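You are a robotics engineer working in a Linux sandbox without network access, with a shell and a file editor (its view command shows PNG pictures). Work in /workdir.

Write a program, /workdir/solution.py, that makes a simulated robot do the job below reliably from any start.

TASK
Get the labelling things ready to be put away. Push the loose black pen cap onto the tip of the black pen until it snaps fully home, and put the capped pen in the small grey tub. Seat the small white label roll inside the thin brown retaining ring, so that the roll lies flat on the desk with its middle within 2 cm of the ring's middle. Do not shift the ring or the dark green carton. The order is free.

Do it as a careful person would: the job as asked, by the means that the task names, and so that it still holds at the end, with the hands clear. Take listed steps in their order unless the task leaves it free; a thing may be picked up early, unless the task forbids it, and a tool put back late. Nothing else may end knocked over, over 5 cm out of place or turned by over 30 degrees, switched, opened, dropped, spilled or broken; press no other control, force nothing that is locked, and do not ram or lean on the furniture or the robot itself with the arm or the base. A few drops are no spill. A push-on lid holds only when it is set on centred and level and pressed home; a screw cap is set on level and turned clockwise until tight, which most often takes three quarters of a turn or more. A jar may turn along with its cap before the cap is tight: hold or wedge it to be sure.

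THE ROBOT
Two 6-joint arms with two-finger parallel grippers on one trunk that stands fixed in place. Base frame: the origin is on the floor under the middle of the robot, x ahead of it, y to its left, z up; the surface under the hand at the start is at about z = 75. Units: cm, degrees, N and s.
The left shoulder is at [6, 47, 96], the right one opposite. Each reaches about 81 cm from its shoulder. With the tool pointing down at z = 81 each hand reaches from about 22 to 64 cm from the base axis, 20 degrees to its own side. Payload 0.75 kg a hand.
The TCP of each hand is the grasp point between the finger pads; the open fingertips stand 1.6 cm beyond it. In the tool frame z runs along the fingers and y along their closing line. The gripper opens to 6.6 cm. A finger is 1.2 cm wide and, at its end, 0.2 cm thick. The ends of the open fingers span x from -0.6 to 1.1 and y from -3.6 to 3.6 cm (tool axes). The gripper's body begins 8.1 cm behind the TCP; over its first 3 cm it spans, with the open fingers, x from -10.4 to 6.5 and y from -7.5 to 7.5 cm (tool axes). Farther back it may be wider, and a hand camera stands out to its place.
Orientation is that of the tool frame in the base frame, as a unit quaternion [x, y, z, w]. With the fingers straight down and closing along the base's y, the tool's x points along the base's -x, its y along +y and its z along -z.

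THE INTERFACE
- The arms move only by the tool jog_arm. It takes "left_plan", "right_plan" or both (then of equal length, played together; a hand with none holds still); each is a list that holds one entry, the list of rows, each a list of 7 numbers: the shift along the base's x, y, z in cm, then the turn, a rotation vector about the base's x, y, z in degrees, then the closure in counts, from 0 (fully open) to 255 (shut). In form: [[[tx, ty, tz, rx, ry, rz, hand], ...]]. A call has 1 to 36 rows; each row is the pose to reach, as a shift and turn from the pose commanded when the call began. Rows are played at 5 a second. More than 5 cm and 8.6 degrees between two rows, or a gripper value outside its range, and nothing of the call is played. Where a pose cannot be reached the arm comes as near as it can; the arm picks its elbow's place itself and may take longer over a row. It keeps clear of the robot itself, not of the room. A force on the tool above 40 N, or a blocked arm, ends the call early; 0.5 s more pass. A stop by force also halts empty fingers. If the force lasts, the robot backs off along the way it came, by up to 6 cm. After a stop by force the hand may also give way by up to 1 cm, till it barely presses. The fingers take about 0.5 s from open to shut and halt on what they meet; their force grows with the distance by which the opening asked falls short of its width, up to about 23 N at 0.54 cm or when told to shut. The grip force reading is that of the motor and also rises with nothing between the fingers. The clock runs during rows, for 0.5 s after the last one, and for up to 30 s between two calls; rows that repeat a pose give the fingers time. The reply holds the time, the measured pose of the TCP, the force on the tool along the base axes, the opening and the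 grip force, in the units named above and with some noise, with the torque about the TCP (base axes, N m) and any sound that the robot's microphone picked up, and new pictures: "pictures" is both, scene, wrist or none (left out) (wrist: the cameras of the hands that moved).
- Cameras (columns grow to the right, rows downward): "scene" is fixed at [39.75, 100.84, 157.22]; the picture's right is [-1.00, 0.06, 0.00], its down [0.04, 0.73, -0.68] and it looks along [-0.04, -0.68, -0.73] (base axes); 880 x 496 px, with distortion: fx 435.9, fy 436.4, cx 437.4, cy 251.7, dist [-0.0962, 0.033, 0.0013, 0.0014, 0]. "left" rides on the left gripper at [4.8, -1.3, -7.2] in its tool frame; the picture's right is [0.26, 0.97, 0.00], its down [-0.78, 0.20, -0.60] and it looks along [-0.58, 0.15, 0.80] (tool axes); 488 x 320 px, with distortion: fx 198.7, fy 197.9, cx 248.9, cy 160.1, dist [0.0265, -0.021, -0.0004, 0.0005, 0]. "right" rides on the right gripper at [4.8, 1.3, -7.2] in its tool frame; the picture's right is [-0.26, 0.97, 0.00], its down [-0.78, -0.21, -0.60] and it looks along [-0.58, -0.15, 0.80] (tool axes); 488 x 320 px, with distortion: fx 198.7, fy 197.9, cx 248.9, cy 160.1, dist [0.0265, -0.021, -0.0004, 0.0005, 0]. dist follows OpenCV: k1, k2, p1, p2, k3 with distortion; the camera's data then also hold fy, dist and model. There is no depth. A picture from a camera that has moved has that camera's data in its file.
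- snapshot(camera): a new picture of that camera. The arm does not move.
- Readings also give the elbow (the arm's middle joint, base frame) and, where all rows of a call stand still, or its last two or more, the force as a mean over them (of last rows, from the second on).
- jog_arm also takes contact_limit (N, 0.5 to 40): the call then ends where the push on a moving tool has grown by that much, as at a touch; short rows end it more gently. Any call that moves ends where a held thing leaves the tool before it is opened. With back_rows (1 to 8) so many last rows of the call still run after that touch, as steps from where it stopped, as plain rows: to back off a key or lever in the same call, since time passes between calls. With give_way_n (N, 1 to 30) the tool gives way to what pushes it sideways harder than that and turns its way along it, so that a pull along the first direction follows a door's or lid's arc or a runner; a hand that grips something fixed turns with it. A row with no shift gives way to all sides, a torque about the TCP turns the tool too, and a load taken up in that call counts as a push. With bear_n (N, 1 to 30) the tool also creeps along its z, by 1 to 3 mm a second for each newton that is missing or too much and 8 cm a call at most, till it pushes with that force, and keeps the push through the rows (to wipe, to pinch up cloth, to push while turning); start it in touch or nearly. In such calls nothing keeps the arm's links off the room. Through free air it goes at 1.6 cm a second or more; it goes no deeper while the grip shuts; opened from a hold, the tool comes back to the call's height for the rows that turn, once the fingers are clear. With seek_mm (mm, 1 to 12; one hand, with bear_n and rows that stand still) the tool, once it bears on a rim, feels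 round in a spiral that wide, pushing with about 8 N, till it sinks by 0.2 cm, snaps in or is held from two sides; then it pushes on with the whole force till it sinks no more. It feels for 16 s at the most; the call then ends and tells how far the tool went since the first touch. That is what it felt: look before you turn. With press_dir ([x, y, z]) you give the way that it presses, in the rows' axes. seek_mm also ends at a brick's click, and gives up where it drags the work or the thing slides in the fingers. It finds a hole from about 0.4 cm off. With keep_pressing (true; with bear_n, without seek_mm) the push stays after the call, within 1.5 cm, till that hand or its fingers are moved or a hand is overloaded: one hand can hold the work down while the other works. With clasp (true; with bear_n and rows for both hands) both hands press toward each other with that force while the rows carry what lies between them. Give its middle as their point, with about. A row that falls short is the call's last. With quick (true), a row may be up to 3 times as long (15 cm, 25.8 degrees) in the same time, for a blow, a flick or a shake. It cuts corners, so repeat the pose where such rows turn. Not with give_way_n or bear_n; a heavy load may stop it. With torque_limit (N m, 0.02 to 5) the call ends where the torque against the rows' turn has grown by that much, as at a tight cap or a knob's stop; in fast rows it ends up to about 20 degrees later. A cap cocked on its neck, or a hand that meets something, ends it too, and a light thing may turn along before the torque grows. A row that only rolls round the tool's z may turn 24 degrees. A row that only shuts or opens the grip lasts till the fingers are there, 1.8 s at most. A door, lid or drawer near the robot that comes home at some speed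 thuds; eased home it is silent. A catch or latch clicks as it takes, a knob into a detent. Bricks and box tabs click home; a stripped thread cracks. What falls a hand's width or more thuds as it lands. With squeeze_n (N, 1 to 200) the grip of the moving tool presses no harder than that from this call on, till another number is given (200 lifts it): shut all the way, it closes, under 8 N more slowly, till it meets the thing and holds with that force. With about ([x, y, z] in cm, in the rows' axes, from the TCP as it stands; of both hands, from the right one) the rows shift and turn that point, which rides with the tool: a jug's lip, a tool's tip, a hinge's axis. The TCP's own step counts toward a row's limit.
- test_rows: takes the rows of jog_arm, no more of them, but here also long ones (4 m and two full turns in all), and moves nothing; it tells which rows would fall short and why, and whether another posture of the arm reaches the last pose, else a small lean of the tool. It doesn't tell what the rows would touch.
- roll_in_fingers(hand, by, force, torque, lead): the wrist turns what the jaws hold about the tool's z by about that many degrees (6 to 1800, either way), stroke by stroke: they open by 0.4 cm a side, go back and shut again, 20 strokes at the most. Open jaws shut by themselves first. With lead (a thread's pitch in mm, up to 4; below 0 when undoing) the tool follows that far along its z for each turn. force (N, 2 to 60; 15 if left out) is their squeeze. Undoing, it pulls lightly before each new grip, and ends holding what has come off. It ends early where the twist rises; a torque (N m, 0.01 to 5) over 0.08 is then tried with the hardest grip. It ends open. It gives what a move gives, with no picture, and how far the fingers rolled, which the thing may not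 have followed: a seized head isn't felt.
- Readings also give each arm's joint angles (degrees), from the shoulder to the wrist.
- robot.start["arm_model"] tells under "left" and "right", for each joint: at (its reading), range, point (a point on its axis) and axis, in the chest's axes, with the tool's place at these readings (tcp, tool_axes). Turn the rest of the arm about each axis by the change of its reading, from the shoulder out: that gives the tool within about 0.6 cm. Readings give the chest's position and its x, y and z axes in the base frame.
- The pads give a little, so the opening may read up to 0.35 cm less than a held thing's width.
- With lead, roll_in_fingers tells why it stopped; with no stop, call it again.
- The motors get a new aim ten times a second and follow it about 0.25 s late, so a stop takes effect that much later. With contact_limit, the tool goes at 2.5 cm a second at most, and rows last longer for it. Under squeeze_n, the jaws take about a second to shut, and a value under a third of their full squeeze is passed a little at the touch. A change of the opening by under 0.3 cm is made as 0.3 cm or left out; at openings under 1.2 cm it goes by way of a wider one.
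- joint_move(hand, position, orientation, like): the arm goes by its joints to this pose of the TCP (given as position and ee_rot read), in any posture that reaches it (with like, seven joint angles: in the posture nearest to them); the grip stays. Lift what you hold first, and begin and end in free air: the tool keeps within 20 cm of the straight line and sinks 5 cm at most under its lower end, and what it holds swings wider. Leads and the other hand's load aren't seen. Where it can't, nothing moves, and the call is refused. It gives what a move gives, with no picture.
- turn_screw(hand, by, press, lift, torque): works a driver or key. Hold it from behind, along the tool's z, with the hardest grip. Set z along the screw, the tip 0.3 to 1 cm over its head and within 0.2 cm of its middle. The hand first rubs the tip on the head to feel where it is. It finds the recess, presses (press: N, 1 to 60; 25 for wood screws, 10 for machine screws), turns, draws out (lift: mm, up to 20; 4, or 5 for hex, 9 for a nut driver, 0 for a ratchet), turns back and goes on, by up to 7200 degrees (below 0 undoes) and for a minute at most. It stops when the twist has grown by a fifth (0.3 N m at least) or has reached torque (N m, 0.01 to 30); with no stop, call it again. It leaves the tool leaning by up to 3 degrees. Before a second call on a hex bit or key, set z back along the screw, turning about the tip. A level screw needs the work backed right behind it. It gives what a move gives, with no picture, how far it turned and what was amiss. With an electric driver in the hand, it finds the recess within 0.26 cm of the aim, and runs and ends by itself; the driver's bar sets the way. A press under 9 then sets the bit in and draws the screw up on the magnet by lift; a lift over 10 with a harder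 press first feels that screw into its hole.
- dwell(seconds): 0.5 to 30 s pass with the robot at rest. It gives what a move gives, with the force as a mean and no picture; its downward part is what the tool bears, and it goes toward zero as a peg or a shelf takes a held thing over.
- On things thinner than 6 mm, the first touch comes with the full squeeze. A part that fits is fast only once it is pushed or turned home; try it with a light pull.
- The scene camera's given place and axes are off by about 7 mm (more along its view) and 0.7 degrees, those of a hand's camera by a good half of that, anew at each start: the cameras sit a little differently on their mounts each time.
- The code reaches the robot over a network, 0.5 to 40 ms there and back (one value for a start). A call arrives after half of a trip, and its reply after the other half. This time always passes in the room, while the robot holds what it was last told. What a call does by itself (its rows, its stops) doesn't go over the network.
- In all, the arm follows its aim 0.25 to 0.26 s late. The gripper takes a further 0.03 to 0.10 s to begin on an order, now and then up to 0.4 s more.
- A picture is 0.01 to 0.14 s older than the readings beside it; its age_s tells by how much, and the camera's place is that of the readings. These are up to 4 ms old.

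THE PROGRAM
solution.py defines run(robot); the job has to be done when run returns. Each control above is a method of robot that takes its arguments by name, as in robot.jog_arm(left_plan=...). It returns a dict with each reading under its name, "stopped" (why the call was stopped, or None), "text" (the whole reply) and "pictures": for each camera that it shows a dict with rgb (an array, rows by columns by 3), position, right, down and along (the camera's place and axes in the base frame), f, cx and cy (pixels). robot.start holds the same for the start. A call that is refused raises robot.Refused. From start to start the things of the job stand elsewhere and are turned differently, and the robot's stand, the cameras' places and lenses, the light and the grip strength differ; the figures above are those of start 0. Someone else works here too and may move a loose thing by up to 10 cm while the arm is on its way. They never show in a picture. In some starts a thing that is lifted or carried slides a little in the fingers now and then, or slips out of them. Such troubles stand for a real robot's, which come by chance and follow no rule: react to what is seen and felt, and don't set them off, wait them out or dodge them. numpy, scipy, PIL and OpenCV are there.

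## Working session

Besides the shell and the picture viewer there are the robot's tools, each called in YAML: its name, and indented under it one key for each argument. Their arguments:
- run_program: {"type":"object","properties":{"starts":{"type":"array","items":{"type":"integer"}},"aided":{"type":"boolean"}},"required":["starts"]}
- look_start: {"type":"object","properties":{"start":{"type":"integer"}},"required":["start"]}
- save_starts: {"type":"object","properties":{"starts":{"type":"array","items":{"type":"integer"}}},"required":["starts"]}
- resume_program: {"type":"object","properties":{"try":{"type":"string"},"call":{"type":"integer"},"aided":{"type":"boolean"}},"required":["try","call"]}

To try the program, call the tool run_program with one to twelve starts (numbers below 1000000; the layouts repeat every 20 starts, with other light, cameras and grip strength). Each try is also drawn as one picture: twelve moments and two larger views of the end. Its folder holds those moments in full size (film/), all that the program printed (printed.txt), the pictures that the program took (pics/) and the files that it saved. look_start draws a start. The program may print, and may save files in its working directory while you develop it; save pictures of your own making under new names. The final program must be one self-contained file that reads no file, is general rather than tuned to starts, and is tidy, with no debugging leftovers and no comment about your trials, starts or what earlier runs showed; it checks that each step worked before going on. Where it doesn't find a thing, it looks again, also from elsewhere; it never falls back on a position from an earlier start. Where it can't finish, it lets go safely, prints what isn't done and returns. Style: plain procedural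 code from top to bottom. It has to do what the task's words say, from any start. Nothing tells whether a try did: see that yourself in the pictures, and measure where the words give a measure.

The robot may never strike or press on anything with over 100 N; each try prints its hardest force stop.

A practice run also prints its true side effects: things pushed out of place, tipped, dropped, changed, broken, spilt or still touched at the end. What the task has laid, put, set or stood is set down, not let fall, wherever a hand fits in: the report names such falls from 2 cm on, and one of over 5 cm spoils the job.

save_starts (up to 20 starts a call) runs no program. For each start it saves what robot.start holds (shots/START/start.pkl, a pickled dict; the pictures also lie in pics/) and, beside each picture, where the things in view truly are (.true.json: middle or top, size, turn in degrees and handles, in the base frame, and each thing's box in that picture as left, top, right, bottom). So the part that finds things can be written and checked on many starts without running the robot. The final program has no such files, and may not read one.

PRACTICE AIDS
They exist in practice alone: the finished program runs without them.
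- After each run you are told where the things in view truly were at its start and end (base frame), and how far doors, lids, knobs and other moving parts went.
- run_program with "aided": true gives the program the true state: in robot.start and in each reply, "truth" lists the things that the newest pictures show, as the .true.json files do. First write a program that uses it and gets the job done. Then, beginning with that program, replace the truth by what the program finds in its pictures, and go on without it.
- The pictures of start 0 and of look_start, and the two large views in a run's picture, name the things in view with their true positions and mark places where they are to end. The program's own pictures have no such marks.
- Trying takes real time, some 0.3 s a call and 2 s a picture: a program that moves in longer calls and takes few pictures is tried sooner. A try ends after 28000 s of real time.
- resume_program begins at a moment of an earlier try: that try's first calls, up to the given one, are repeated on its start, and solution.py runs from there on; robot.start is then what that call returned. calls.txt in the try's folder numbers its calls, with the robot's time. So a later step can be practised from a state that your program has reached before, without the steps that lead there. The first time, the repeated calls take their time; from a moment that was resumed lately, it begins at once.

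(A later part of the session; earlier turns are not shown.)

```bash
cd /workdir; cat src/a_motion.py src/g_grasp.py
```

```text
"""Cap the pen, lay it in the tub, and seat the label roll in its ring.

Units are cm and degrees. Poses are true poses in the base frame: the joint
offsets and the hand cameras' mounts are calibrated from pictures first.
"""
import contextlib
import itertools

import cv2
import numpy as np
from scipy.ndimage import map_coordinates
from scipy.optimize import least_squares
from scipy.spatial.transform import Rotation

HANDS = ("left", "right")
SIDE = {"left": 1, "right": -1}
UP = np.array([0.0, 0.0, 1.0])
JOINTS = [0, 1, 3, 4, 5, 6]
FULL_GAP = 6.6
WRIST_LENGTH = 20.0
# From shoulder to wrist: the most, and what an arm does with ease.
REACH, EASY_REACH = 59.5, 57.3

# A joint rests SAG * load from its aim, give or take its friction band.
SAG = np.array([0.0, 1.5, 0.95, 4.6, 2.0, 0.0])
BAND = np.array([0.13, 0.5, 0.36, 0.15, 0.22, 0.15])
BAND_BY_LOAD = np.array([0.0, 0.68, 0.0, 0.0, 0.0, 0.0])
# N cm of torque for each degree that a joint is held from its aim.
STIFFNESS = np.array([280.0, 280.0, 280.0, 120.0, 150.0, 150.0])

ARMS = {}
HEARD = []


class Trouble(Exception):
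    """A step that could not be done."""


class Stopped(Trouble):
    """A move that the robot cut short."""


# ---------------------------------------------------------------- kinematics

def turn(vector):
    return cv2.Rodrigues(np.radians(np.asarray(vector, float)))[0]


def turn_of(matrix):
    return Rotation.from_matrix(matrix).as_rotvec(degrees=True)


def unit(vector):
    vector = np.asarray(vector, float)
    return vector / np.maximum(np.linalg.norm(vector, axis=-1, keepdims=True), 1e-12)


def flat(heading):
    return np.array([np.cos(np.radians(heading)), np.sin(np.radians(heading)), 0.0])


def heading_of(vector):
    return np.degrees(np.arctan2(vector[1], vector[0]))


def lean(heading, tilt=0.0, roll=0.0, over=False):
    """Tool axes: the fingers lean by tilt towards the heading and roll about it.

    The hand camera rides under the fingers, or above them with over.
    """
    down = np.diag([1.0, -1.0, -1.0] if over else [-1.0, 1.0, -1.0])
    return turn([0, 0, heading]) @ turn([roll, 0, 0]) @ turn([0, -tilt, 0]) @ down


def chain(hand, joints):
    """The tool's place and axes, and each joint's axis and a point on it."""
    arm = ARMS[hand]
    rot, shift, axes, points = np.eye(3), np.zeros(3), [], []
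    for axis, point, angle in zip(arm["axes"], arm["points"], joints - arm["at"]):
        axes.append(rot @ axis)
        points.append(rot @ point + shift)
        step = turn(axis * angle)
        shift = shift + rot @ (point - step @ point)
        rot = rot @ step
    return rot @ arm["tcp"] + shift, rot @ arm["tool"], np.array(axes), np.array(points)


def solve(hand, place, axes, joints):
    """The joint angles for a pose, found from a guess nearby."""
    joints = np.array(joints, float)
    for _ in range(60):
        now, now_axes, hinges, points = chain(hand, joints)
        error = np.r_[place - now, np.radians(turn_of(axes @ now_axes.T)) * WRIST_LENGTH]
        if np.abs(error).max() < 1e-3:
            break
        jac = np.c_[np.cross(hinges, now - points), hinges * WRIST_LENGTH].T
        step = np.degrees(np.linalg.solve(jac.T @ jac + 0.05 * np.eye(6), jac.T @ error))
        joints += step * min(1.0, 10.0 / max(np.abs(step).max(), 1e-9))
    return joints


def stretch(hand, place, axes):
    """The distance from shoulder to wrist at a pose."""
    return np.linalg.norm(place - WRIST_LENGTH * axes[:, 2] - ARMS[hand]["points"][1])


def posture(hand, place, axes, margin=10.0):
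    """Joint angles for a pose, with elbow and wrist bent their usual way and some play left, or None."""
    if stretch(hand, place, axes) > REACH:
        return None
    arm = ARMS[hand]
    joints = np.array([0.0, 25.0, 75.0, 0.0, 0.0, 0.0])
    wrist = place - WRIST_LENGTH * axes[:, 2]
    joints[0] = -SIDE[hand] * heading_of(wrist - arm["points"][1])
    straight = chain(hand, joints)
    for _ in range(8):
        _, _, hinges, points = straight
        jac = np.cross(hinges[:3], points[4] - points[:3]).T
        joints[:3] += np.clip(np.degrees(np.linalg.lstsq(jac, wrist - points[4], rcond=None)[0]), -20, 20)
        straight = chain(hand, joints)
    _, tool, hinges, _ = straight
    bend = np.cross(tool[:, 2], axes[:, 2])
    joints[3] = np.degrees(np.arctan2(np.cross(hinges[4], bend) @ hinges[3], hinges[4] @ bend))
    joints[4] = np.degrees(np.arccos(np.clip(tool[:, 2] @ axes[:, 2], -1, 1)))
    _, tool, hinges, _ = chain(hand, joints)
    joints[5] = turn_of(axes @ tool.T) @ hinges[5]
    joints = solve(hand, place, axes, joints)
    low, high = arm["range"].T
    read = joints - arm["offset"]
    if np.any(read < low + margin) or np.any(read > high - margin) or read[4] < 5 + margin:
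        return None
    return joints


def pose(hand):
    """Where the tool truly is."""
    return chain(hand, ARMS[hand]["read"] + ARMS[hand]["offset"])[:2]


def load(hand, joints):
    """The weight that each joint bears, in a measure of its own."""
    tcp, _, axes, points = chain(hand, joints)
    masses = (points[[1, 2, 4]] + [points[2], points[4], tcp]) / 2
    return np.array([np.cross(masses[first:] - point, -UP).sum(0) @ axis
                     for first, axis, point in zip([0, 0, 1, 2, 2, 2], axes, points)]) / 100


# -------------------------------------------------------------------- motion

def set_up(robot):
    chest = np.array(robot.start["chest position"], float)
    for hand in HANDS:
        model = robot.start["arm_model"][hand]
        left, _, right = np.linalg.svd(np.array(model["tool_axes"]).T)
        ARMS[hand] = dict(
            at=np.array(model["at"])[JOINTS], range=np.array(model["range"])[JOINTS],
            axes=unit(np.array(model["axis"])[JOINTS]), points=np.array(model["point"])[JOINTS] + chest,
            tcp=model["tcp"] + chest, tool=left @ right, offset=np.zeros(6), mount=np.zeros(6),
            grip=0, held=None)
    take_readings(robot.start)
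    for hand in HANDS:
        forget_aim(hand)


def take_readings(reply):
    for hand in HANDS:
        axes = Rotation.from_quat(reply[hand + "_ee_rot"]).as_matrix()
        guess = np.array(reply[hand + "_joint angles"])[JOINTS]
        ARMS[hand]["read"] = solve(hand, np.array(reply[hand + "_position"]), axes, guess)
        ARMS[hand]["gap"] = reply[hand + "_finger_gap"]
    return reply


def forget_aim(hand):
    """Guess the commanded pose anew, as after a call that was cut short."""
    arm = ARMS[hand]
    arm["aim"] = arm["read"] - SAG * load(hand, arm["read"])
    arm["way"], arm["bias"], arm["push"] = np.zeros(6), np.zeros(6), np.zeros(3)


def lag(hand, joints):
    """How far the joints will rest from their aims, given the way they come and the hand's push."""
    arm, weight = ARMS[hand], load(hand, joints)
    tcp, _, axes, points = chain(hand, joints)
    give = np.cross(axes, tcp - points) @ arm["push"] / STIFFNESS
    return arm["bias"] + SAG * weight - give - arm["way"] * (BAND + BAND_BY_LOAD * np.abs(weight))


def play(robot, aims):
    """Lead hands through lists of joint aims. A stop, or a thing that slips out, raises Trouble."""
    plans = {}
    for hand, rows in aims.items():
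        place, axes = chain(hand, ARMS[hand]["aim"])[:2]
        plans[hand + "_plan"] = [[[*map(float, p - place), *map(float, turn_of(a @ axes.T)), ARMS[hand]["grip"]]
                                  for p, a in (chain(hand, aim)[:2] for aim in rows)]]
    reply = take_readings(robot.jog_arm(**plans))
    HEARD.extend(line for line in reply["text"].splitlines() if line.startswith("heard"))
    for hand, rows in aims.items():
        ARMS[hand]["aim"] = rows[-1]
        if reply["stopped"]:
            forget_aim(hand)
    for hand in HANDS:
        if ARMS[hand]["held"] and ARMS[hand]["gap"] < 0.4:
            raise Trouble(f"the {lose(hand)} slipped out of the fingers")
    if reply["stopped"]:
        raise Stopped(reply["stopped"])


def row_size(hand, first, second):
    """A step between two aims, as a share of the largest that a row may make."""
    (p, a), (q, b) = chain(hand, first)[:2], chain(hand, second)[:2]
    return max(np.linalg.norm(q - p) / 4.8, np.linalg.norm(turn_of(b @ a.T)) / 8.2)


def follow(robot, paths):
    """Lead the joints along paths of readings, with aims that make up for friction."""
    aims = {hand: [ARMS[hand]["aim"]] for hand in paths}
    last = {hand: ARMS[hand]["read"] for hand in paths}
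    for step in zip(*paths.values()):
        wanted = {}
        for hand, joints in zip(paths, step):
            moves = np.abs(joints - last[hand]) > 0.06
            ARMS[hand]["way"] = np.where(moves, np.sign(joints - last[hand]), ARMS[hand]["way"])
            last[hand] = np.where(moves, joints, last[hand])
            wanted[hand] = joints - lag(hand, joints)
        parts = int(np.ceil(max(row_size(hand, aims[hand][-1], wanted[hand]) for hand in paths) + 1e-6))
        for hand in paths:
            aims[hand] += list(np.linspace(aims[hand][-1], wanted[hand], parts + 1)[1:])
    for first in range(1, len(next(iter(aims.values()))), 36):
        play(robot, {hand: rows[first:first + 36] for hand, rows in aims.items()})
    for hand, path in paths.items():
        ARMS[hand]["bias"] += np.clip(ARMS[hand]["read"] - path[-1], -0.6, 0.6) * 0.7


def eased(count):
    share = np.arange(1, count + 1) / count
    return 0.25 * share + 0.75 * (1 - np.cos(np.pi * share)) / 2


def swing(robot, goals):
    """Go through free air by the joints to poses, given by hand."""
    ends = {}
    for hand, (place, axes) in goals.items():
        joints = posture(hand, place, axes, 2)
        if joints is None:
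            raise Trouble(f"the {hand} hand cannot reach {np.round(place)}")
        ends[hand] = joints - ARMS[hand]["offset"]
    count = 2 + int(max(np.abs((ends[h] - ARMS[h]["read"]) / [2.5, 2.5, 4, 6, 5, 6]).max() for h in ends))
    follow(robot, {hand: [ARMS[hand]["read"] + (end - ARMS[hand]["read"]) * share for share in eased(count)]
                   for hand, end in ends.items()})


def glide(robot, goals, speed=8.0):
    """Go in straight lines to poses, given by hand."""
    moves = {}
    for hand, (place, axes) in goals.items():
        start, start_axes = pose(hand)
        moves[hand] = start, start_axes, place - start, turn_of(axes @ start_axes.T)
    count = 1 + int(max(max(np.linalg.norm(shift) * 5 / speed, np.linalg.norm(twist) * 1.8 / speed)
                        for _, _, shift, twist in moves.values()))
    paths = {}
    for hand, (start, start_axes, shift, twist) in moves.items():
        joints, paths[hand] = ARMS[hand]["read"] + ARMS[hand]["offset"], []
        for share in eased(count):
            joints = solve(hand, start + shift * share, turn(twist * share) @ start_axes, joints)
            paths[hand].append(joints - ARMS[hand]["offset"])
    follow(robot, paths)


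def nudge(robot, shifts, push=np.zeros(3)):
    """Shift tools a little by their first three joints; the hands may push against each other."""
    aims = {}
    for hand, shift in shifts.items():
        arm = ARMS[hand]
        tcp, _, axes, points = chain(hand, arm["read"] + arm["offset"])
        levers = np.radians(np.cross(axes, tcp - points))[:3]
        steps = np.linalg.solve(levers.T, shift)
        steps = np.r_[steps * (np.abs(steps) * np.linalg.norm(levers, axis=1) > 0.025), 0, 0, 0]
        before = lag(hand, arm["read"])
        arm["way"], arm["push"] = np.where(steps == 0, arm["way"], np.sign(steps)), SIDE[hand] * push
        aims[hand] = [arm["aim"] + steps + before - lag(hand, arm["read"])]
    play(robot, aims)


def settle(robot, goals, within=0.12, speed=8.0):
    """Glide to poses and correct till the tools are there."""
    for _ in range(3):
        glide(robot, goals, speed)
        if all(np.linalg.norm(turn_of(pose(hand)[1] @ axes.T)) < 1 for hand, (_, axes) in goals.items()):
            break
    for _ in range(6):
        errors = {hand: place - pose(hand)[0] for hand, (place, _) in goals.items()}
        shifts = {hand: 0.8 * error / max(1, np.linalg.norm(error)) for hand, error in errors.items()
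                  if np.linalg.norm(error) > within}
        if not shifts:
            break
        nudge(robot, shifts)


def relax(robot, hand):
    """Put a hand's aims in the middle of the joints' friction, where it does not creep."""
    ARMS[hand]["way"], ARMS[hand]["push"] = np.zeros(6), np.zeros(3)
    follow(robot, {hand: [ARMS[hand]["read"]]})


def set_gap(robot, hand, gap):
    ARMS[hand]["grip"] = int(round(255 * (1 - gap / FULL_GAP)))
    play(robot, {hand: [ARMS[hand]["aim"]] * 3})


# ------------------------------------------------------------------ grasping

# For each thing: the fingers' opening round it, and the least and largest gap of a good hold.
GRIPS = {"pen": (2.2, 0.6, 1.2), "cap": (2.2, 0.6, 1.5), "roll": (4.4, 2.3, 3.6)}
OWNER = {"pen": "left", "cap": "right"}
# The place along each rod where it is held.
GRIP_AT = {"pen": 0.7, "cap": 0.0}
# How high over its goal a hand stops for its last look at each thing.
HOVER = {"pen": 2.5, "cap": 2.5, "roll": 2.5, "ring": 3.0, "tub": 7.5}
ROLLS = (0, -5, 5, -10, 10, -15, 15, -20, 20)


def rod_grasp(hand, name, leans):
    """The first of some tool leans with which a hand can take a rod, as a pose of the tool, or None."""
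    place, axes = THINGS[name]
    place, heading = place + UP * max(0.35 - distances(place[None], name)[0], 0), heading_of(axes[:, 0])
    for margin, (about, tilt, roll, over) in itertools.product((0.05, -0.1), leans):
        tool = lean(heading + about, tilt, roll, over)
        up = turn(flat(heading + about) * roll) @ UP
        end = PAD_END @ tool.T
        level = place + GRIP_AT[name] * flat(heading) - (end.mean(0) if tilt < 5 else end[(end @ up).argmin()])
        if posture(hand, level, tool, 5) is None or distances(level + BODY @ tool.T, name).min() < 0.7:
            continue
        stroke = np.vstack([fingers_at(level, tool, gap) for gap in np.linspace(1, GRIPS[name][0], 5)])
        for depth in (0.4, 0.32, 0.24, 0.16):
            if distances(stroke - depth * up, name).min() > (margin if roll else min(margin, 0)):
                note("grasp", about, tilt, roll, over, depth)
                return level - depth * up, tool
    return None


def join_grasp(hand, name):
    """A grasp that leaves the working end of a rod free and in the camera's sight."""
    return rod_grasp(hand, name, [(0, tilt, roll, True) for roll in ROLLS for tilt in (45, 40, 35)])


def any_grasp(hand, name):
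    """A grasp on a rod, as upright as its place allows."""
    return rod_grasp(hand, name, [(about, tilt, roll, over) for roll in ROLLS for tilt in (0, 15, 30)
                                  for about in (0, 180) for over in (True, False)])


def roll_grasp(hand, name):
    """A grasp on the roll's wall, with one finger in its core."""
    place, poses = THINGS[name][0], []
    away = heading_of(place - ARMS[hand]["points"][1])
    for tilt, about, over, side in itertools.product((0, 12, 24), range(-90, 91, 15), (False, True), (-1, 1)):
        tool = lean(away + about, tilt, 0, over)
        tcp = place - UP * 0.7 - tool @ [0.3, side * 2.5, 1.0]
        poses.append((tcp, tool, tilt / 12 + max(stretch(hand, tcp, tool) + 2 - EASY_REACH, 0)))
    return handiest(hand, poses, GRIPS[name][0], name)


def approach(robot, hand, name, plan):
    """Bring a hand over a thing and see it closely there. Gives the pose that the plan has for it, or None."""
    for _ in range(4):
        if name in LOST:
            search(robot, hand, name)
        goal = plan(hand, name)
        if goal is None:
            return None
        views, hover = [], cleared(hand, goal[0] + UP * HOVER[name], goal[1])
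        for stop in outlooks(hand, name, *hover)[::-1] + [hover]:
            travel(robot, hand, *stop)
            views.append(look_round(robot, hand))
        refit_carton(views)
        if find(views, name, 2.0, close=True) and shows(views[-1], name):
            note("seen", name, THINGS[name][0], heading_of(THINGS[name][1][:, 0]))
            goal = plan(hand, name)
            if goal is not None:
                travel(robot, hand, *cleared(hand, goal[0] + UP * HOVER[name], goal[1]))
            return goal
        LOST.add(name)
    raise Trouble(f"the {name} is not where it seemed to be")


def lower(robot, hand, place, axes, height=0.5):
    """Come down to a pose close over a surface, straight from a height, without bearing on the surface."""
    glide(robot, {hand: (place + UP * (height + 0.7), axes)})
    settle(robot, {hand: (place + UP * height, axes)}, 0.12, 4)
    for slack in (0.1, 0.12, 0.15, 0.2, 0.3, 0.3, 0.4):
        if pose(hand)[0][2] > place[2] + slack:
            glide(robot, {hand: (place, axes)}, 2)
            note("down", pose(hand)[0] - place)
        elif pose(hand)[0][2] < place[2] - 0.12:
            nudge(robot, {hand: UP * slack})
            note("down up", pose(hand)[0] - place)
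    relax(robot, hand)


def rise(robot, hand, height):
    place, axes = pose(hand)
    glide(robot, {hand: raised(hand, place + UP * height, axes)}, 5)


def take(robot, hand, name, plan):
    """Pick a thing up. Tells whether the plan had a grasp for it."""
    opening, least, largest = GRIPS[name]
    for holder in HANDS:
        if holds(holder, name) or (holder == hand and ARMS[hand]["held"]):
            set_down(robot, holder)
    if name not in THINGS:
        miss(name, THINGS["carton"][0])
    park(robot, other(hand))
    for tries_left in (2, 1, 0):
        set_gap(robot, hand, FULL_GAP)
        grasp = approach(robot, hand, name, plan)
        if grasp is None:
            return False
        set_gap(robot, hand, opening)
        lower(robot, hand, *grasp, 1.8 if name == "roll" else 0.5)
        if not tries_left or shows(look(robot, hand), name):
            break
        note("TROUBLE gone before closing", name)
        LOST.add(name)
        rise(robot, hand, 5)
    set_gap(robot, hand, 0)
    note("gap", name, ARMS[hand]["gap"])
    if not least < ARMS[hand]["gap"] < largest:
        set_gap(robot, hand, opening)
        rise(robot, hand, 5)
        raise Trouble(f"the fingers missed the {name}")
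    hold(hand, name, *THINGS[name])
    if name in RODS:
        centre_in_fingers(hand)
    rise(robot, hand, 5)
    return True


def centre_in_fingers(hand):
    """The shut fingers have laid a rod in the plane between them."""
    name, seat, axes = ARMS[hand]["held"]
    along = unit(axes[:, 0] * [1, 0, 1])
    across = np.array([0.0, -1.0, 0.0]) * np.sign(along[0])
    centred = np.c_[along, across, np.cross(along, across)]
    ARMS[hand]["held"] = ARMS[hand]["taken"] = name, seat * [1, 0, 1], centred
    ARMS[hand]["roll"] = turn_of(centred.T @ axes)[0]


def release(robot, hand, height=5.0):
    """Open the fingers round a thing and lift the hand off it."""
    set_gap(robot, hand, GRIPS[let_go(hand)][0])
    rise(robot, hand, height)
    set_gap(robot, hand, FULL_GAP)


def free_places(name):
    """Poses in which a thing can lie clear of the others; for a rod, the handy ones on the carton come first."""
    top = THINGS["carton"][0]
    spots = [np.r_[top[:2] + [x, y], desk_level()] for x in (-4, 1, -9) for y in (-20, 20, -28, 28)]
    if name in RODS:
        spots = [top + [x, SIDE[OWNER[name]] * y, 0] for x in (0, -3, 3) for y in (2, 0, -2)] + spots
    handy = 45 if name == "cap" else -15
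    for about, spot in itertools.product(sorted(range(-180, 180, 30), key=abs), spots):
        place, axes = spot + UP * (SHAPES[name][1] + 0.05), turn(UP * (handy + about))
        points = place * [1, 1, 0] + BULK[name] @ axes.T * [1, 1, 0] + UP * (spot[2] + 2.0)
        from_ring = np.linalg.norm((points - THINGS["ring"][0])[:, :2], axis=1)
        if distances(points, name).min() > 1.9 and from_ring.min() > 6.5:
            yield place, axes


def set_down(robot, hand):
    """Lay what a hand holds in a free place, if need be with the hand a little higher than it took the thing."""
    name = ARMS[hand]["held"][0]
    if name in RODS:
        ARMS[hand]["held"] = ARMS[hand]["taken"]
    park(robot, other(hand))
    for most, (place, axes) in itertools.product((0.3, 1.5), free_places(name)):
        tcp, tool = tool_for(hand, place, axes)
        higher = max(-distances(hand_at(tcp, tool, GRIPS[name][0])).min(), 0)
        if higher < most and posture(hand, tcp, tool) is not None:
            travel(robot, hand, *cleared(hand, tcp + UP * 3, tool))
            lower(robot, hand, tcp + UP * higher, tool)
            release(robot, hand)
            return
    raise Trouble(f"there is no place to lay the {name}")


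def fetch(robot, name, plan):
    """Take a rod in its own hand; if it lies awkwardly for that, lay it down anew first. Tells whether it is held."""
    owner = OWNER[name]
    for _ in range(3):
        if take(robot, owner, name, plan):
            return True
        helpers = [hand for hand in (owner, other(owner)) if any_grasp(hand, name)]
        if not helpers:
            break
        if take(robot, helpers[0], name, any_grasp):
            set_down(robot, helpers[0])
    return False
```

```bash
cd /workdir; cat src/b_camera.py src/c_shapes.py
```

```text
# ------------------------------------------------------------------- cameras

# A finger's outline in the tool frame; y counts from half the gap outwards.
FINGER_EDGES = np.array([[[0.85, 0.11, 1.6], [1.49, 1.48, -1.6]],
                         [[-0.12, -0.04, 1.6], [0.85, -0.04, 1.6]],
                         [[-1.87, 0.43, -3.4], [-0.12, -0.04, 1.6]]])
FINGER_HULL = np.array([[0.85, -0.04, 1.6], [0.85, 0.11, 1.6], [-0.12, -0.04, 1.6], [-3.0, 0.7, -6.5],
                        [1.5, 1.5, -1.6], [2.2, 0.3, -2.5], [2.4, 2.4, -3.0], [2.4, 2.6, -6.5], [2.4, 0.7, -6.5]])


def view_of(reply, hand):
    picture = reply["pictures"][hand]
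    left, _, right = np.linalg.svd(np.array([picture[key] for key in ("right", "down", "along")]).T)
    place, axes = chain(hand, ARMS[hand]["read"])[:2]
    lens = np.array([[picture["f"], 0, picture["cx"]], [0, picture["fy"], picture["cy"]], [0, 0, 1]])
    view = dict(hand=hand, read=ARMS[hand]["read"], gap=ARMS[hand]["gap"], rgb=picture["rgb"],
                lens=lens, dist=np.array(picture["dist"], float),
                seat=axes.T @ (picture["position"] - place), seat_axes=axes.T @ left @ right)
    view["soft"] = cv2.GaussianBlur(picture["rgb"].astype(np.float32), (0, 0), 0.6)
    view["matt"] = cv2.morphologyEx(view["soft"], cv2.MORPH_OPEN, np.ones((5, 5), np.uint8))
    view["grey"], view["black"] = tones(place_camera(view))
    return view


def tones(view):
    """How colourless and how like black plastic each pixel is, from 0 to 1; the fingers tell the colour cast."""
    tone = np.log(cv2.GaussianBlur(view["soft"], (0, 0), 0.6) + 12)
    light = view["matt"].mean(2)
    fingers = (view["free"] == 0) & (light <= np.median(light[view["free"] == 0]))
    tone -= np.median(tone[fingers], axis=0)
    colour = (np.maximum(tone @ [-0.5, 1, -0.5] + 0.015, 0) / 0.1
              + np.maximum(np.abs(tone @ [1, 0, -1] + 0.08) - 0.12, 0) / 0.3)
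    bright = np.maximum(light / np.percentile(light, 93) - 0.42, 0) / 0.45
    return np.clip([1.3 - colour, 1 - colour - bright], 0, 1).astype(np.float32)


def look(robot, hand):
    ARMS[hand]["view"] = view_of(robot.snapshot(camera=hand), hand)
    return ARMS[hand]["view"]


def place_camera(view):
    """Put a view's camera where the calibration has it."""
    arm = ARMS[view["hand"]]
    view["tcp"], view["tool"], view["hinges"], view["points"] = chain(view["hand"], view["read"] + arm["offset"])
    view["eye"] = view["tcp"] + view["tool"] @ (view["seat"] + arm["mount"][:3])
    view["axes"] = view["tool"] @ turn(arm["mount"][3:]) @ view["seat_axes"]
    view["free"] = free_area(view)
    return view


def project(view, points):
    """Pixels of points; those behind the camera fall far outside the picture."""
    local = (np.asarray(points, float) - view["eye"]) @ view["axes"]
    x, y = (np.clip(local[..., i] / np.maximum(local[..., 2], 1e-3), -50, 50) for i in (0, 1))
    k1, k2, p1, p2, k3 = view["dist"]
    square = np.minimum(x * x + y * y, 2.6)
    gain = 1 + square * (k1 + square * (k2 + square * k3))
    x, y = (x * gain + 2 * p1 * x * y + p2 * (square + 2 * x * x),
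            y * gain + 2 * p2 * x * y + p1 * (square + 2 * y * y))
    lens = view["lens"]
    return np.stack([x * lens[0, 0] + lens[0, 2], y * lens[1, 1] + lens[1, 2]], -1)


def rays(view, pixels):
    ideal = cv2.undistortPoints(np.asarray(pixels, float).reshape(-1, 1, 2), view["lens"], view["dist"])
    return unit(np.c_[ideal.reshape(-1, 2), np.ones(len(ideal))] @ view["axes"].T)


def finger_points(tcp, tool, gap, shape, side):
    return tcp + ((shape + [0, gap / 2, 0]) * [1, side, 1]) @ tool.T


def blot(view, mask, points, margin):
    """Clear a mask within the hull of some points."""
    pixels = project(view, points[(points - view["eye"]) @ view["axes"][:, 2] > 0.2])
    if len(pixels) > 2:
        hull = cv2.convexHull(np.round(pixels).astype(np.int32))
        cv2.fillConvexPoly(mask, hull, 0)
        cv2.polylines(mask, [hull], True, 0, 2 * margin + 1)


def free_area(view):
    """The part of the picture that the hand's own fingers leave free."""
    mask = np.zeros(view["rgb"].shape[:2], np.uint8)
    mask[2:-2, 2:-2] = 1
    for side in (-1, 1):
        blot(view, mask, finger_points(view["tcp"], view["tool"], view["gap"], FINGER_HULL, side), 4)
    return mask


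def sample(image, pixels):
    if image.ndim == 3:
        return np.stack([sample(image[..., i], pixels) for i in range(image.shape[2])], -1)
    return map_coordinates(image, [pixels[..., 1], pixels[..., 0]], order=1, mode="nearest")


def peak(scores, offsets):
    """For each row of scores the offset of the best, between samples, and that score."""
    rows, best = np.arange(len(scores)), np.clip(scores.argmax(1), 1, scores.shape[1] - 2)
    before, top, after = scores[rows, best - 1], scores[rows, best], scores[rows, best + 1]
    between = np.clip(0.5 * (before - after) / np.minimum(before - 2 * top + after, -1e-9), -1, 1)
    return offsets[best] + between * (offsets[1] - offsets[0]), top


def soften(errors, scale):
    """Residuals whose squares make a Cauchy loss."""
    return np.sign(errors) * scale * np.sqrt(np.log1p((errors / scale) ** 2))


# --------------------------------------------------------------- calibration

def mount_from_fingers(views):
    """A camera's mount error, and the weight of that finding, from the open fingers' outline."""
    bright = np.percentile([view["soft"].mean(2) for view in views], 85, axis=0)
    view = dict(views[0])
    shares = np.linspace(0.1, 0.9, 12)[:, None]
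    edge = np.vstack([a + (b - a) * shares for a, b in FINGER_EDGES])
    ahead = edge + 0.02 * np.repeat(FINGER_EDGES[:, 1] - FINGER_EDGES[:, 0], len(shares), 0)
    middle = np.c_[np.full(len(edge), 0.4), np.zeros(len(edge)), np.minimum(edge[:, 2], 1.0)]
    edge, ahead, middle = (np.vstack([finger_points(0, np.eye(3), view["gap"], shape, side) for side in (-1, 1)])
                           for shape in (edge, ahead, middle))

    def seen(mount, points):
        view["eye"], view["axes"] = view["seat"] + mount[:3], turn(mount[3:]) @ view["seat_axes"]
        return project(view, points)

    mount = np.zeros(6)
    for span in (24, 16, 8, 4, 2):
        pixels = seen(mount, edge)
        normals = unit(seen(mount, ahead) - pixels)[:, ::-1] * [1, -1]
        normals *= np.sign(((pixels - seen(mount, middle)) * normals).sum(1))[:, None]
        offsets = np.arange(-span - 1, span + 1.1, 0.5)
        profile = sample(bright, pixels[:, None] + normals[:, None] * offsets[:, None])
        offset, _ = peak(profile[:, 2:] - profile[:, :-2], offsets[1:-1])
        found = pixels + normals * offset[:, None]
        fit = least_squares(lambda m: np.r_[soften(((seen(m, edge) - found) * normals).sum(1), span / 4) * 0.7,
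                                            m / 0.3], mount)
        mount = fit.x
    return mount, fit.jac.T @ fit.jac


def spots_of(view):
    if "spots" not in view:
        grey = np.sqrt(cv2.GaussianBlur(view["rgb"].astype(np.float32).mean(2), (0, 0), 0.5))
        grey = np.clip(grey * 235 / np.percentile(grey, 98), 0, 255).astype(np.uint8)
        sift = cv2.SIFT_create(1200, contrastThreshold=0.015, enable_precise_upscale=True)
        keys, marks = sift.detectAndCompute(grey, cv2.erode(view["free"], np.ones((15, 15), np.uint8)))
        if marks is None:
            return np.zeros((0, 3)), np.zeros((0, 128), np.float32)
        local = rays(view, [key.pt for key in keys]) @ view["axes"]
        view["spots"] = local / local[:, 2:], np.sqrt(marks / marks.sum(1, keepdims=True))
    return view["spots"]


def on_desk(view, local):
    """Where lines of sight, given in the camera's axes, come down among the things on the desk."""
    sight = unit(local @ view["axes"].T)
    return view["eye"] + sight * ((77.0 - view["eye"][2]) / np.minimum(sight[:, 2:], -0.15))


def tracks_in(views):
    """Spots that several views show, each as a list of (view, spot)."""
    parent = {}

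    def root(item):
        while parent.setdefault(item, item) != item:
            item = parent[item]
        return item

    for i, j in itertools.combinations(range(len(views)), 2):
        (here, marks), (there, others) = spots_of(views[i]), spots_of(views[j])
        if min(len(here), len(there)) < 10:
            continue
        pairs = np.array([(best.queryIdx, best.trainIdx) for best, second in
                          cv2.BFMatcher().knnMatch(marks, others, k=2) if best.distance < 0.78 * second.distance])
        if len(pairs) < 10:
            continue
        apart = on_desk(views[i], here[pairs[:, 0]]) - on_desk(views[j], there[pairs[:, 1]])
        pairs = pairs[np.linalg.norm(apart, axis=1) < 16]
        if len(pairs) < 10:
            continue
        _, agree = cv2.findEssentialMat(here[pairs[:, 0], :2], there[pairs[:, 1], :2], np.eye(3),
                                        cv2.RANSAC, 0.999, 0.005)
        if agree is not None and agree.sum() >= 9:
            for a, b in pairs[agree.ravel() > 0]:
                parent[root((i, a))] = root((j, b))
    tracks = {}
    for item in list(parent):
        tracks.setdefault(root(item), []).append(item)
    return [track for track in tracks.values() if len({view for view, _ in track}) == len(track)]


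def calibrate(views):
    """Bundle adjustment for both arms' joint offsets and camera mounts.

    Tells how many spots each view has that agree with the result.
    """
    tracks = tracks_in(views)
    if len(tracks) < 20:
        return np.zeros(len(views))
    spots = np.array([np.median([on_desk(views[i], spots_of(views[i])[0][[k]])[0] for i, k in track], axis=0)
                      for track in tracks])
    guess = spots.copy()
    seen_in = np.array([i for track in tracks for i, _ in track])
    seen_spot = np.repeat(np.arange(len(tracks)), [len(track) for track in tracks])
    seen_at = np.array([spots_of(views[i])[0][k, :2] for track in tracks for i, k in track])
    column = np.array([12 * HANDS.index(view["hand"]) for view in views])[seen_in]
    focal = views[0]["lens"][0, 0]
    prior, centre = np.zeros((24, 24)), np.zeros(24)
    for first, hand in zip((0, 12), HANDS):
        prior[first:first + 6, first:first + 6] = np.diag(np.array([1.5, 1.0, 1.5, 3.0, 3.0, 3.0]) ** -2)
        centre[first + 6:first + 12], prior[first + 6:first + 12, first + 6:first + 12] = ARMS[hand]["fingers"]
    for step in range(36):
        eye, axes, tool, hinges, points = (np.array([view[key] for view in views])[seen_in]
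                                           for key in ("eye", "axes", "tool", "hinges", "points"))
        sight = spots[seen_spot] - eye
        local = np.einsum("nij,ni->nj", axes, sight)
        depth = np.maximum(local[:, 2:], 3.0)
        errors = (local[:, :2] / depth - seen_at) * focal
        scale = max(0.5, 20 * 0.8 ** step)
        weight = 1.5 / np.sqrt(1 + (errors ** 2).sum(1) / scale ** 2) / (2 * scale) ** 0.5
        by_spot = (axes[:, :, :2] - axes[:, :, 2:] * (local[:, :2] / depth)[:, None]) * (focal / depth[:, None])
        by_spot = by_spot.transpose(0, 2, 1) * weight[:, None, None]
        tool_axes = tool.transpose(0, 2, 1)
        motions = np.concatenate([np.radians(np.cross(hinges, spots[seen_spot][:, None] - points)), tool_axes,
                                  np.radians(np.cross(tool_axes, sight[:, None]))], 1)
        by_arm = np.zeros((len(errors), 2, 24))
        for first in (0, 12):
            by_arm[column == first, :, first:first + 12] = -(by_spot @ motions.transpose(0, 2, 1))[column == first]
        weighted = errors * weight[:, None]
        own = np.tile(np.eye(3) * 0.002, (len(spots), 1, 1))
        shared, pull = np.zeros((len(spots), 3, 24)), 0.002 * (spots - guess)
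        np.add.at(own, seen_spot, by_spot.transpose(0, 2, 1) @ by_spot)
        np.add.at(shared, seen_spot, by_spot.transpose(0, 2, 1) @ by_arm)
        np.add.at(pull, seen_spot, np.einsum("nki,nk->ni", by_spot, weighted))
        own = np.linalg.inv(own)
        state = np.concatenate([np.r_[ARMS[hand]["offset"], ARMS[hand]["mount"]] for hand in HANDS])
        rows, reduced = by_arm.reshape(-1, 24), (own @ shared).reshape(-1, 24)
        change = -np.linalg.solve(rows.T @ rows + prior - shared.reshape(-1, 24).T @ reduced,
                                  rows.T @ weighted.ravel() + prior @ (state - centre) - reduced.T @ pull.ravel())
        spots -= np.einsum("nij,nj->ni", own, pull + shared @ change)
        for hand, values in zip(HANDS, (state + change).reshape(2, 12)):
            ARMS[hand]["offset"], ARMS[hand]["mount"] = values[:6], values[6:]
        for view in views:
            place_camera(view)
    return np.bincount(seen_in[np.linalg.norm(errors, axis=1) < 0.8], minlength=len(views))


# -------------------------------------------------------------------- shapes
# Each gives the edges that an eye sees, as points and tangents in the thing's own frame.

# Radius along x, which points to the pen's tip and to the cap's mouth.
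PEN_PROFILE = np.array([[-6.4, 0.48], [1.6, 0.48], [5.05, 0.46], [5.25, 0.3], [5.7, 0.19]])
PEN_RINGS = [(-6.4, 0.48, -1), (-5.4, 0.48, 0), (1.6, 0.48, 0), (5.7, 0.19, 0)]
NOSE_PROFILE = np.array([[1.0, 0.46], [5.1, 0.45], [5.15, 0.33], [5.65, 0.22], [5.7, 0.17], [6.4, 0.04]])
NOSE_RINGS = [(5.1, 0.45, 0), (5.65, 0.22, 0), (1.6, 0.47, 0)]
TIP, SHOULDER, MOUTH, BORE = 6.4, 5.1, 1.8, 0.35
CAP_PROFILE = np.array([[-1.8, 0.33], [-1.0, 0.49], [1.8, 0.5]])
CAPPED_END = SHOULDER + 2 * MOUTH
CAPPED_PROFILE = np.array([[-6.4, 0.48], [7.9, 0.48], [CAPPED_END, 0.33]])
CAP_RINGS = [(-1.8, 0.33, -1), (1.8, 0.5, 1)]
CLIP_PROFILE = np.array([[-1.15, 0.11], [2.35, 0.11]])
CLIP_AT = np.array([0.0, 0.68, 0.0])
CLIP_END = np.array([[MOUTH, 0.25], [2.8, 0.25]])
# A cap rests with its clip to one side or the other; after a fall the clip may be under it or on top.
CLIP_ROLLS = (-22, -158, -90, 65, 115)
CARTON = np.array([16.5, 10.0, 10.3])
TUB = np.array([12.8, 9.8, 6.0])
ROLL_RADIUS, CORE_RADIUS, ROLL_HEIGHT = 4.0, 1.25, 3.6
RING_RADIUS = 4.75
AXIS = np.array([1.0, 0.0, 0.0])


def joined(parts):
    return tuple(np.vstack(column) for column in zip(*parts))


def circle(radius, count):
    angles = np.linspace(0, 2 * np.pi, count, endpoint=False)
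    outward = np.c_[np.cos(angles), np.sin(angles), np.zeros(count)]
    return outward * radius, np.cross(UP, outward)


def lathe_edges(profile, rings, eye):
    """The outline of a turned part; its tangents run the same way round it."""
    along = np.arange(profile[0, 0] + 0.1, profile[-1, 0], 0.2)
    radius = np.interp(along, *profile.T)
    slope = np.gradient(radius, along)[:, None]
    across = unit(np.cross(AXIS, eye))
    parts = [(np.outer(along, AXIS) + side * np.outer(radius, across), -side * AXIS - slope * across)
             for side in (-1, 1)]
    for at, radius, end in rings:
        points, tangents = (np.roll(part, 1, axis=1) for part in circle(radius, int(72 * radius)))
        half = -1 if end * (eye[0] - at) > 0 else 1
        shown = half * points @ unit(eye * [0, 1, 1]) > 0.3 * radius
        parts.append((points[shown] + at * AXIS, tangents[shown] * half * (end or 1)))
    return joined(parts)


def pen_edges(eye):
    return lathe_edges(PEN_PROFILE, PEN_RINGS, eye)


def capped_edges(eye):
    return lathe_edges(CAPPED_PROFILE, PEN_RINGS[:3], eye)


def front_edges(eye):
    """The front half of the pen from close by."""
    return lathe_edges(NOSE_PROFILE, NOSE_RINGS, eye)


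def nose_edges(eye):
    """The pen's nose alone; its metal point counts twice."""
    points, tangents = front_edges(eye)
    return joined([(points[points[:, 0] > least], tangents[points[:, 0] > least]) for least in (4.6, 5.6)])


def clear_of(profile, points, eye):
    """Whether an eye's lines of sight to some points pass by a turned part."""
    sight = unit(eye - points)
    nearest = points - sight * ((points * sight)[:, 1:].sum(1) / (sight[:, 1:] ** 2).sum(1))[:, None]
    return np.linalg.norm(nearest[:, 1:], axis=1) > np.interp(nearest[:, 0], *profile.T, -1, -1) + 0.02


def mouth_edges(eye):
    """The edge of the cap's bore, as far as the clip leaves it in sight."""
    points, tangents = (np.roll(part, 1, axis=1) for part in circle(BORE, 40))
    points = points + MOUTH * AXIS
    shown = clear_of(CLIP_END, points - CLIP_AT, eye - CLIP_AT)
    return points[shown], tangents[shown]


def cap_edges(eye):
    """The common outline of the cap's body and its clip."""
    parts = []
    for profile, rings, at, other_profile, other_at in ((CAP_PROFILE, CAP_RINGS, 0, CLIP_PROFILE, CLIP_AT),
                                                        (CLIP_PROFILE, [], CLIP_AT, CAP_PROFILE, 0)):
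        points, tangents = lathe_edges(profile, rings, eye - at)
        points = points + at
        beside = points + 0.15 * np.cross(unit(eye - points), tangents)
        shown = clear_of(other_profile, beside - other_at, eye - other_at)
        parts.append((points[shown], tangents[shown]))
    return joined(parts)


def held_cap_edges(eye):
    """The same outline, to be sought from close by in a picture without its highlights."""
    return cap_edges(eye)


def carton_edges(eye):
    """The outline of the box, and the edges of its top; the origin is the top's middle."""
    parts, middle = [], -UP * CARTON / 2
    for length, first, second in ((0, 1, 2), (1, 0, 2), (2, 0, 1)):
        for signs in itertools.product((-1, 1), repeat=2):
            corner = np.zeros(3)
            corner[[first, second]] = signs * CARTON[[first, second]] / 2
            facing = (eye - middle - corner)[[first, second]] * signs > 0
            if facing.sum() == 1:
                steps = np.arange(0.6, CARTON[length] - 0.4, 0.6) - CARTON[length] / 2
                tangents = np.tile(np.eye(3)[length], (len(steps), 1))
                parts.append((middle + corner + tangents * steps[:, None], tangents))
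    return joined(parts)


def tub_edges(eye):
    """The rim, with its rounded corners; the origin is the rim's middle."""
    corners, tangents = circle(1.3, 16)
    half = TUB[:2] / 2 - 1.3
    corners[:, :2] += np.sign(np.round(corners[:, :2], 6)) * half
    parts = [(corners, tangents)]
    for length, side in itertools.product((0, 1), (-1, 1)):
        steps = np.linspace(-half[length], half[length], int(4 * half[length]))
        tangents = np.tile(np.eye(3)[length], (len(steps), 1))
        parts.append((tangents * steps[:, None] + np.eye(3)[1 - length] * side * TUB / 2, tangents))
    return joined(parts)


def roll_edges(eye):
    """The top's outer and inner edge, and the near side of the foot; the origin is the top's middle."""
    rim, tangents = circle(ROLL_RADIUS, 48)
    near = (rim * (eye - rim)).sum(1) > ROLL_RADIUS * 2
    return joined([(rim, tangents), circle(CORE_RADIUS, 20), (rim[near] - UP * ROLL_HEIGHT, tangents[near])])


def ring_edges(eye):
    return circle(RING_RADIUS, 72)


# ------------------------------------------------------------------- fitting

def edge_scores(view, pixels, normals, offsets, edges):
    """How much of an edge lies at each offset across a contour.

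    The ring is a thin dark line, and the cap is told from what is round it by its blackness.
    """
    wide = np.r_[offsets[0] - [2.0, 1.5, 1.0, 0.5], offsets, offsets[-1] + [0.5, 1.0, 1.5, 2.0]]
    across = pixels[:, None] + normals[:, None] * wide[:, None]
    along = (normals[:, ::-1] * [1, -1])[:, None]
    image = view[{cap_edges: "black", held_cap_edges: "matt"}.get(edges, "soft")]
    profile = np.mean([sample(image, across + step * along) for step in (-1.5, 0, 1.5)], axis=0)
    free = sample(view["free"], across[:, 4:-4]) > 0
    if edges is cap_edges:
        return np.maximum(profile[:, 1:-7] - profile[:, 7:-1], 0) * free * 1.4
    if edges is mouth_edges:
        light = np.log(profile.mean(2) + 4)
        return np.clip(light[:, 1:-7] - light[:, 7:-1], 0, 1.2) * free * 0.8
    if edges is ring_edges:
        change = np.maximum((np.minimum(profile[:, 8:], profile[:, :-8]) - profile[:, 4:-4]).mean(2), 0) * 3
    else:
        change = np.linalg.norm(profile[:, 5:-3] - profile[:, 3:-5], axis=2)
    change /= np.sqrt(profile.mean((1, 2)) + 30)[:, None]
    return change / (change + 0.8) * free


def contour(view, edges, place, axes):
    """A thing's edges in a view: pixels, normals, and how each moves along its normal with the pose."""
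    points, tangents = edges((view["eye"] - place) @ axes)
    points, tangents = points @ axes.T, tangents @ axes.T
    pixels = project(view, place + points)
    shown = sample(view["free"], pixels) > 0
    points, tangents, pixels = points[shown], tangents[shown], pixels[shown]
    normals = unit(project(view, place + points + 0.01 * tangents) - pixels)[:, ::-1] * [1, -1]
    slopes = np.stack([((project(view, place + points + 0.01 * axis) - pixels) * normals).sum(1) * 100
                       for axis in np.eye(3)], 1)
    return pixels, normals, np.c_[slopes @ axes, np.radians(np.cross(points, slopes)) @ axes]


def fit_edges(views, edges, place, axes, spread, wide=True):
    """Fit a shape to the edges in some views, from a pose that is known to within spread.

    The spread is three shifts and three turns in the thing's own axes. Gives the pose, the
    mean strength of the edges found, and how many points of them the views show.
    """
    if not views:
        return place, axes, 0.0, 0
    spread = np.array(spread, float) + 1e-4
    state, chance = np.zeros(6 + 2 * len(views)), np.random.default_rng(0)
    prior = np.diag(np.r_[spread, np.full(2 * len(views), 0.7 if len(views) > 1 else 0.01)] ** -2)
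    for span in ([16] if wide else []) + [3, 2, 1.5, 1.5, 1.5]:
        offsets, rows, scores = np.arange(-span - 0.5, span + 0.6, 0.5), [], []
        for k, view in enumerate(views):
            pixels, normals, slopes = contour(view, edges, place + axes @ state[:3], axes @ turn(state[3:6]))
            scores.append(edge_scores(view, pixels + state[6 + 2 * k:8 + 2 * k], normals, offsets, edges))
            rows.append(np.c_[slopes, np.kron(np.eye(len(views))[k], normals)])
        rows, scores = np.vstack(rows), np.vstack(scores)
        if len(rows) < 12:
            return place, axes, 0.0, 0
        if span > 3:
            scores = cv2.GaussianBlur(scores, (7, 1), 1.5)
            for scale in (1.0, 0.5, 0.25):
                tries = state[:6] + chance.normal(size=(1500, 6)) * spread * scale
                tries[0] = state[:6]
                at = np.clip(np.round((tries @ rows[:, :6].T - offsets[0]) * 2), 0, len(offsets) - 1).astype(int)
                worth = scores[np.arange(len(scores)), at].mean(1) - 0.004 * ((tries / spread) ** 2).sum(1)
                state[:6] = tries[worth.argmax()]
            continue
        found, strength = peak(scores * np.exp(-0.15 * (offsets / span) ** 2), offsets)
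        change = np.zeros(len(state))
        for _ in range(4):
            weights = 2 * strength ** 2 / (1 + ((found - rows @ change) / (0.3 * span)) ** 2)
            change = np.linalg.solve((rows.T * weights) @ rows + prior, (rows.T * weights) @ found - prior @ state)
        state += change
    support = np.mean(strength * (np.abs(found - rows @ change) < 0.9))
    return place + axes @ state[:3], axes @ turn(state[3:6]), support, len(rows)


def best_fit(view, edges, starts, spread):
    """The strongest of the fits that begin at some poses."""
    return max((fit_edges([view], edges, *start, spread) for start in starts), key=lambda fit: fit[2] * min(fit[3], 30))
```

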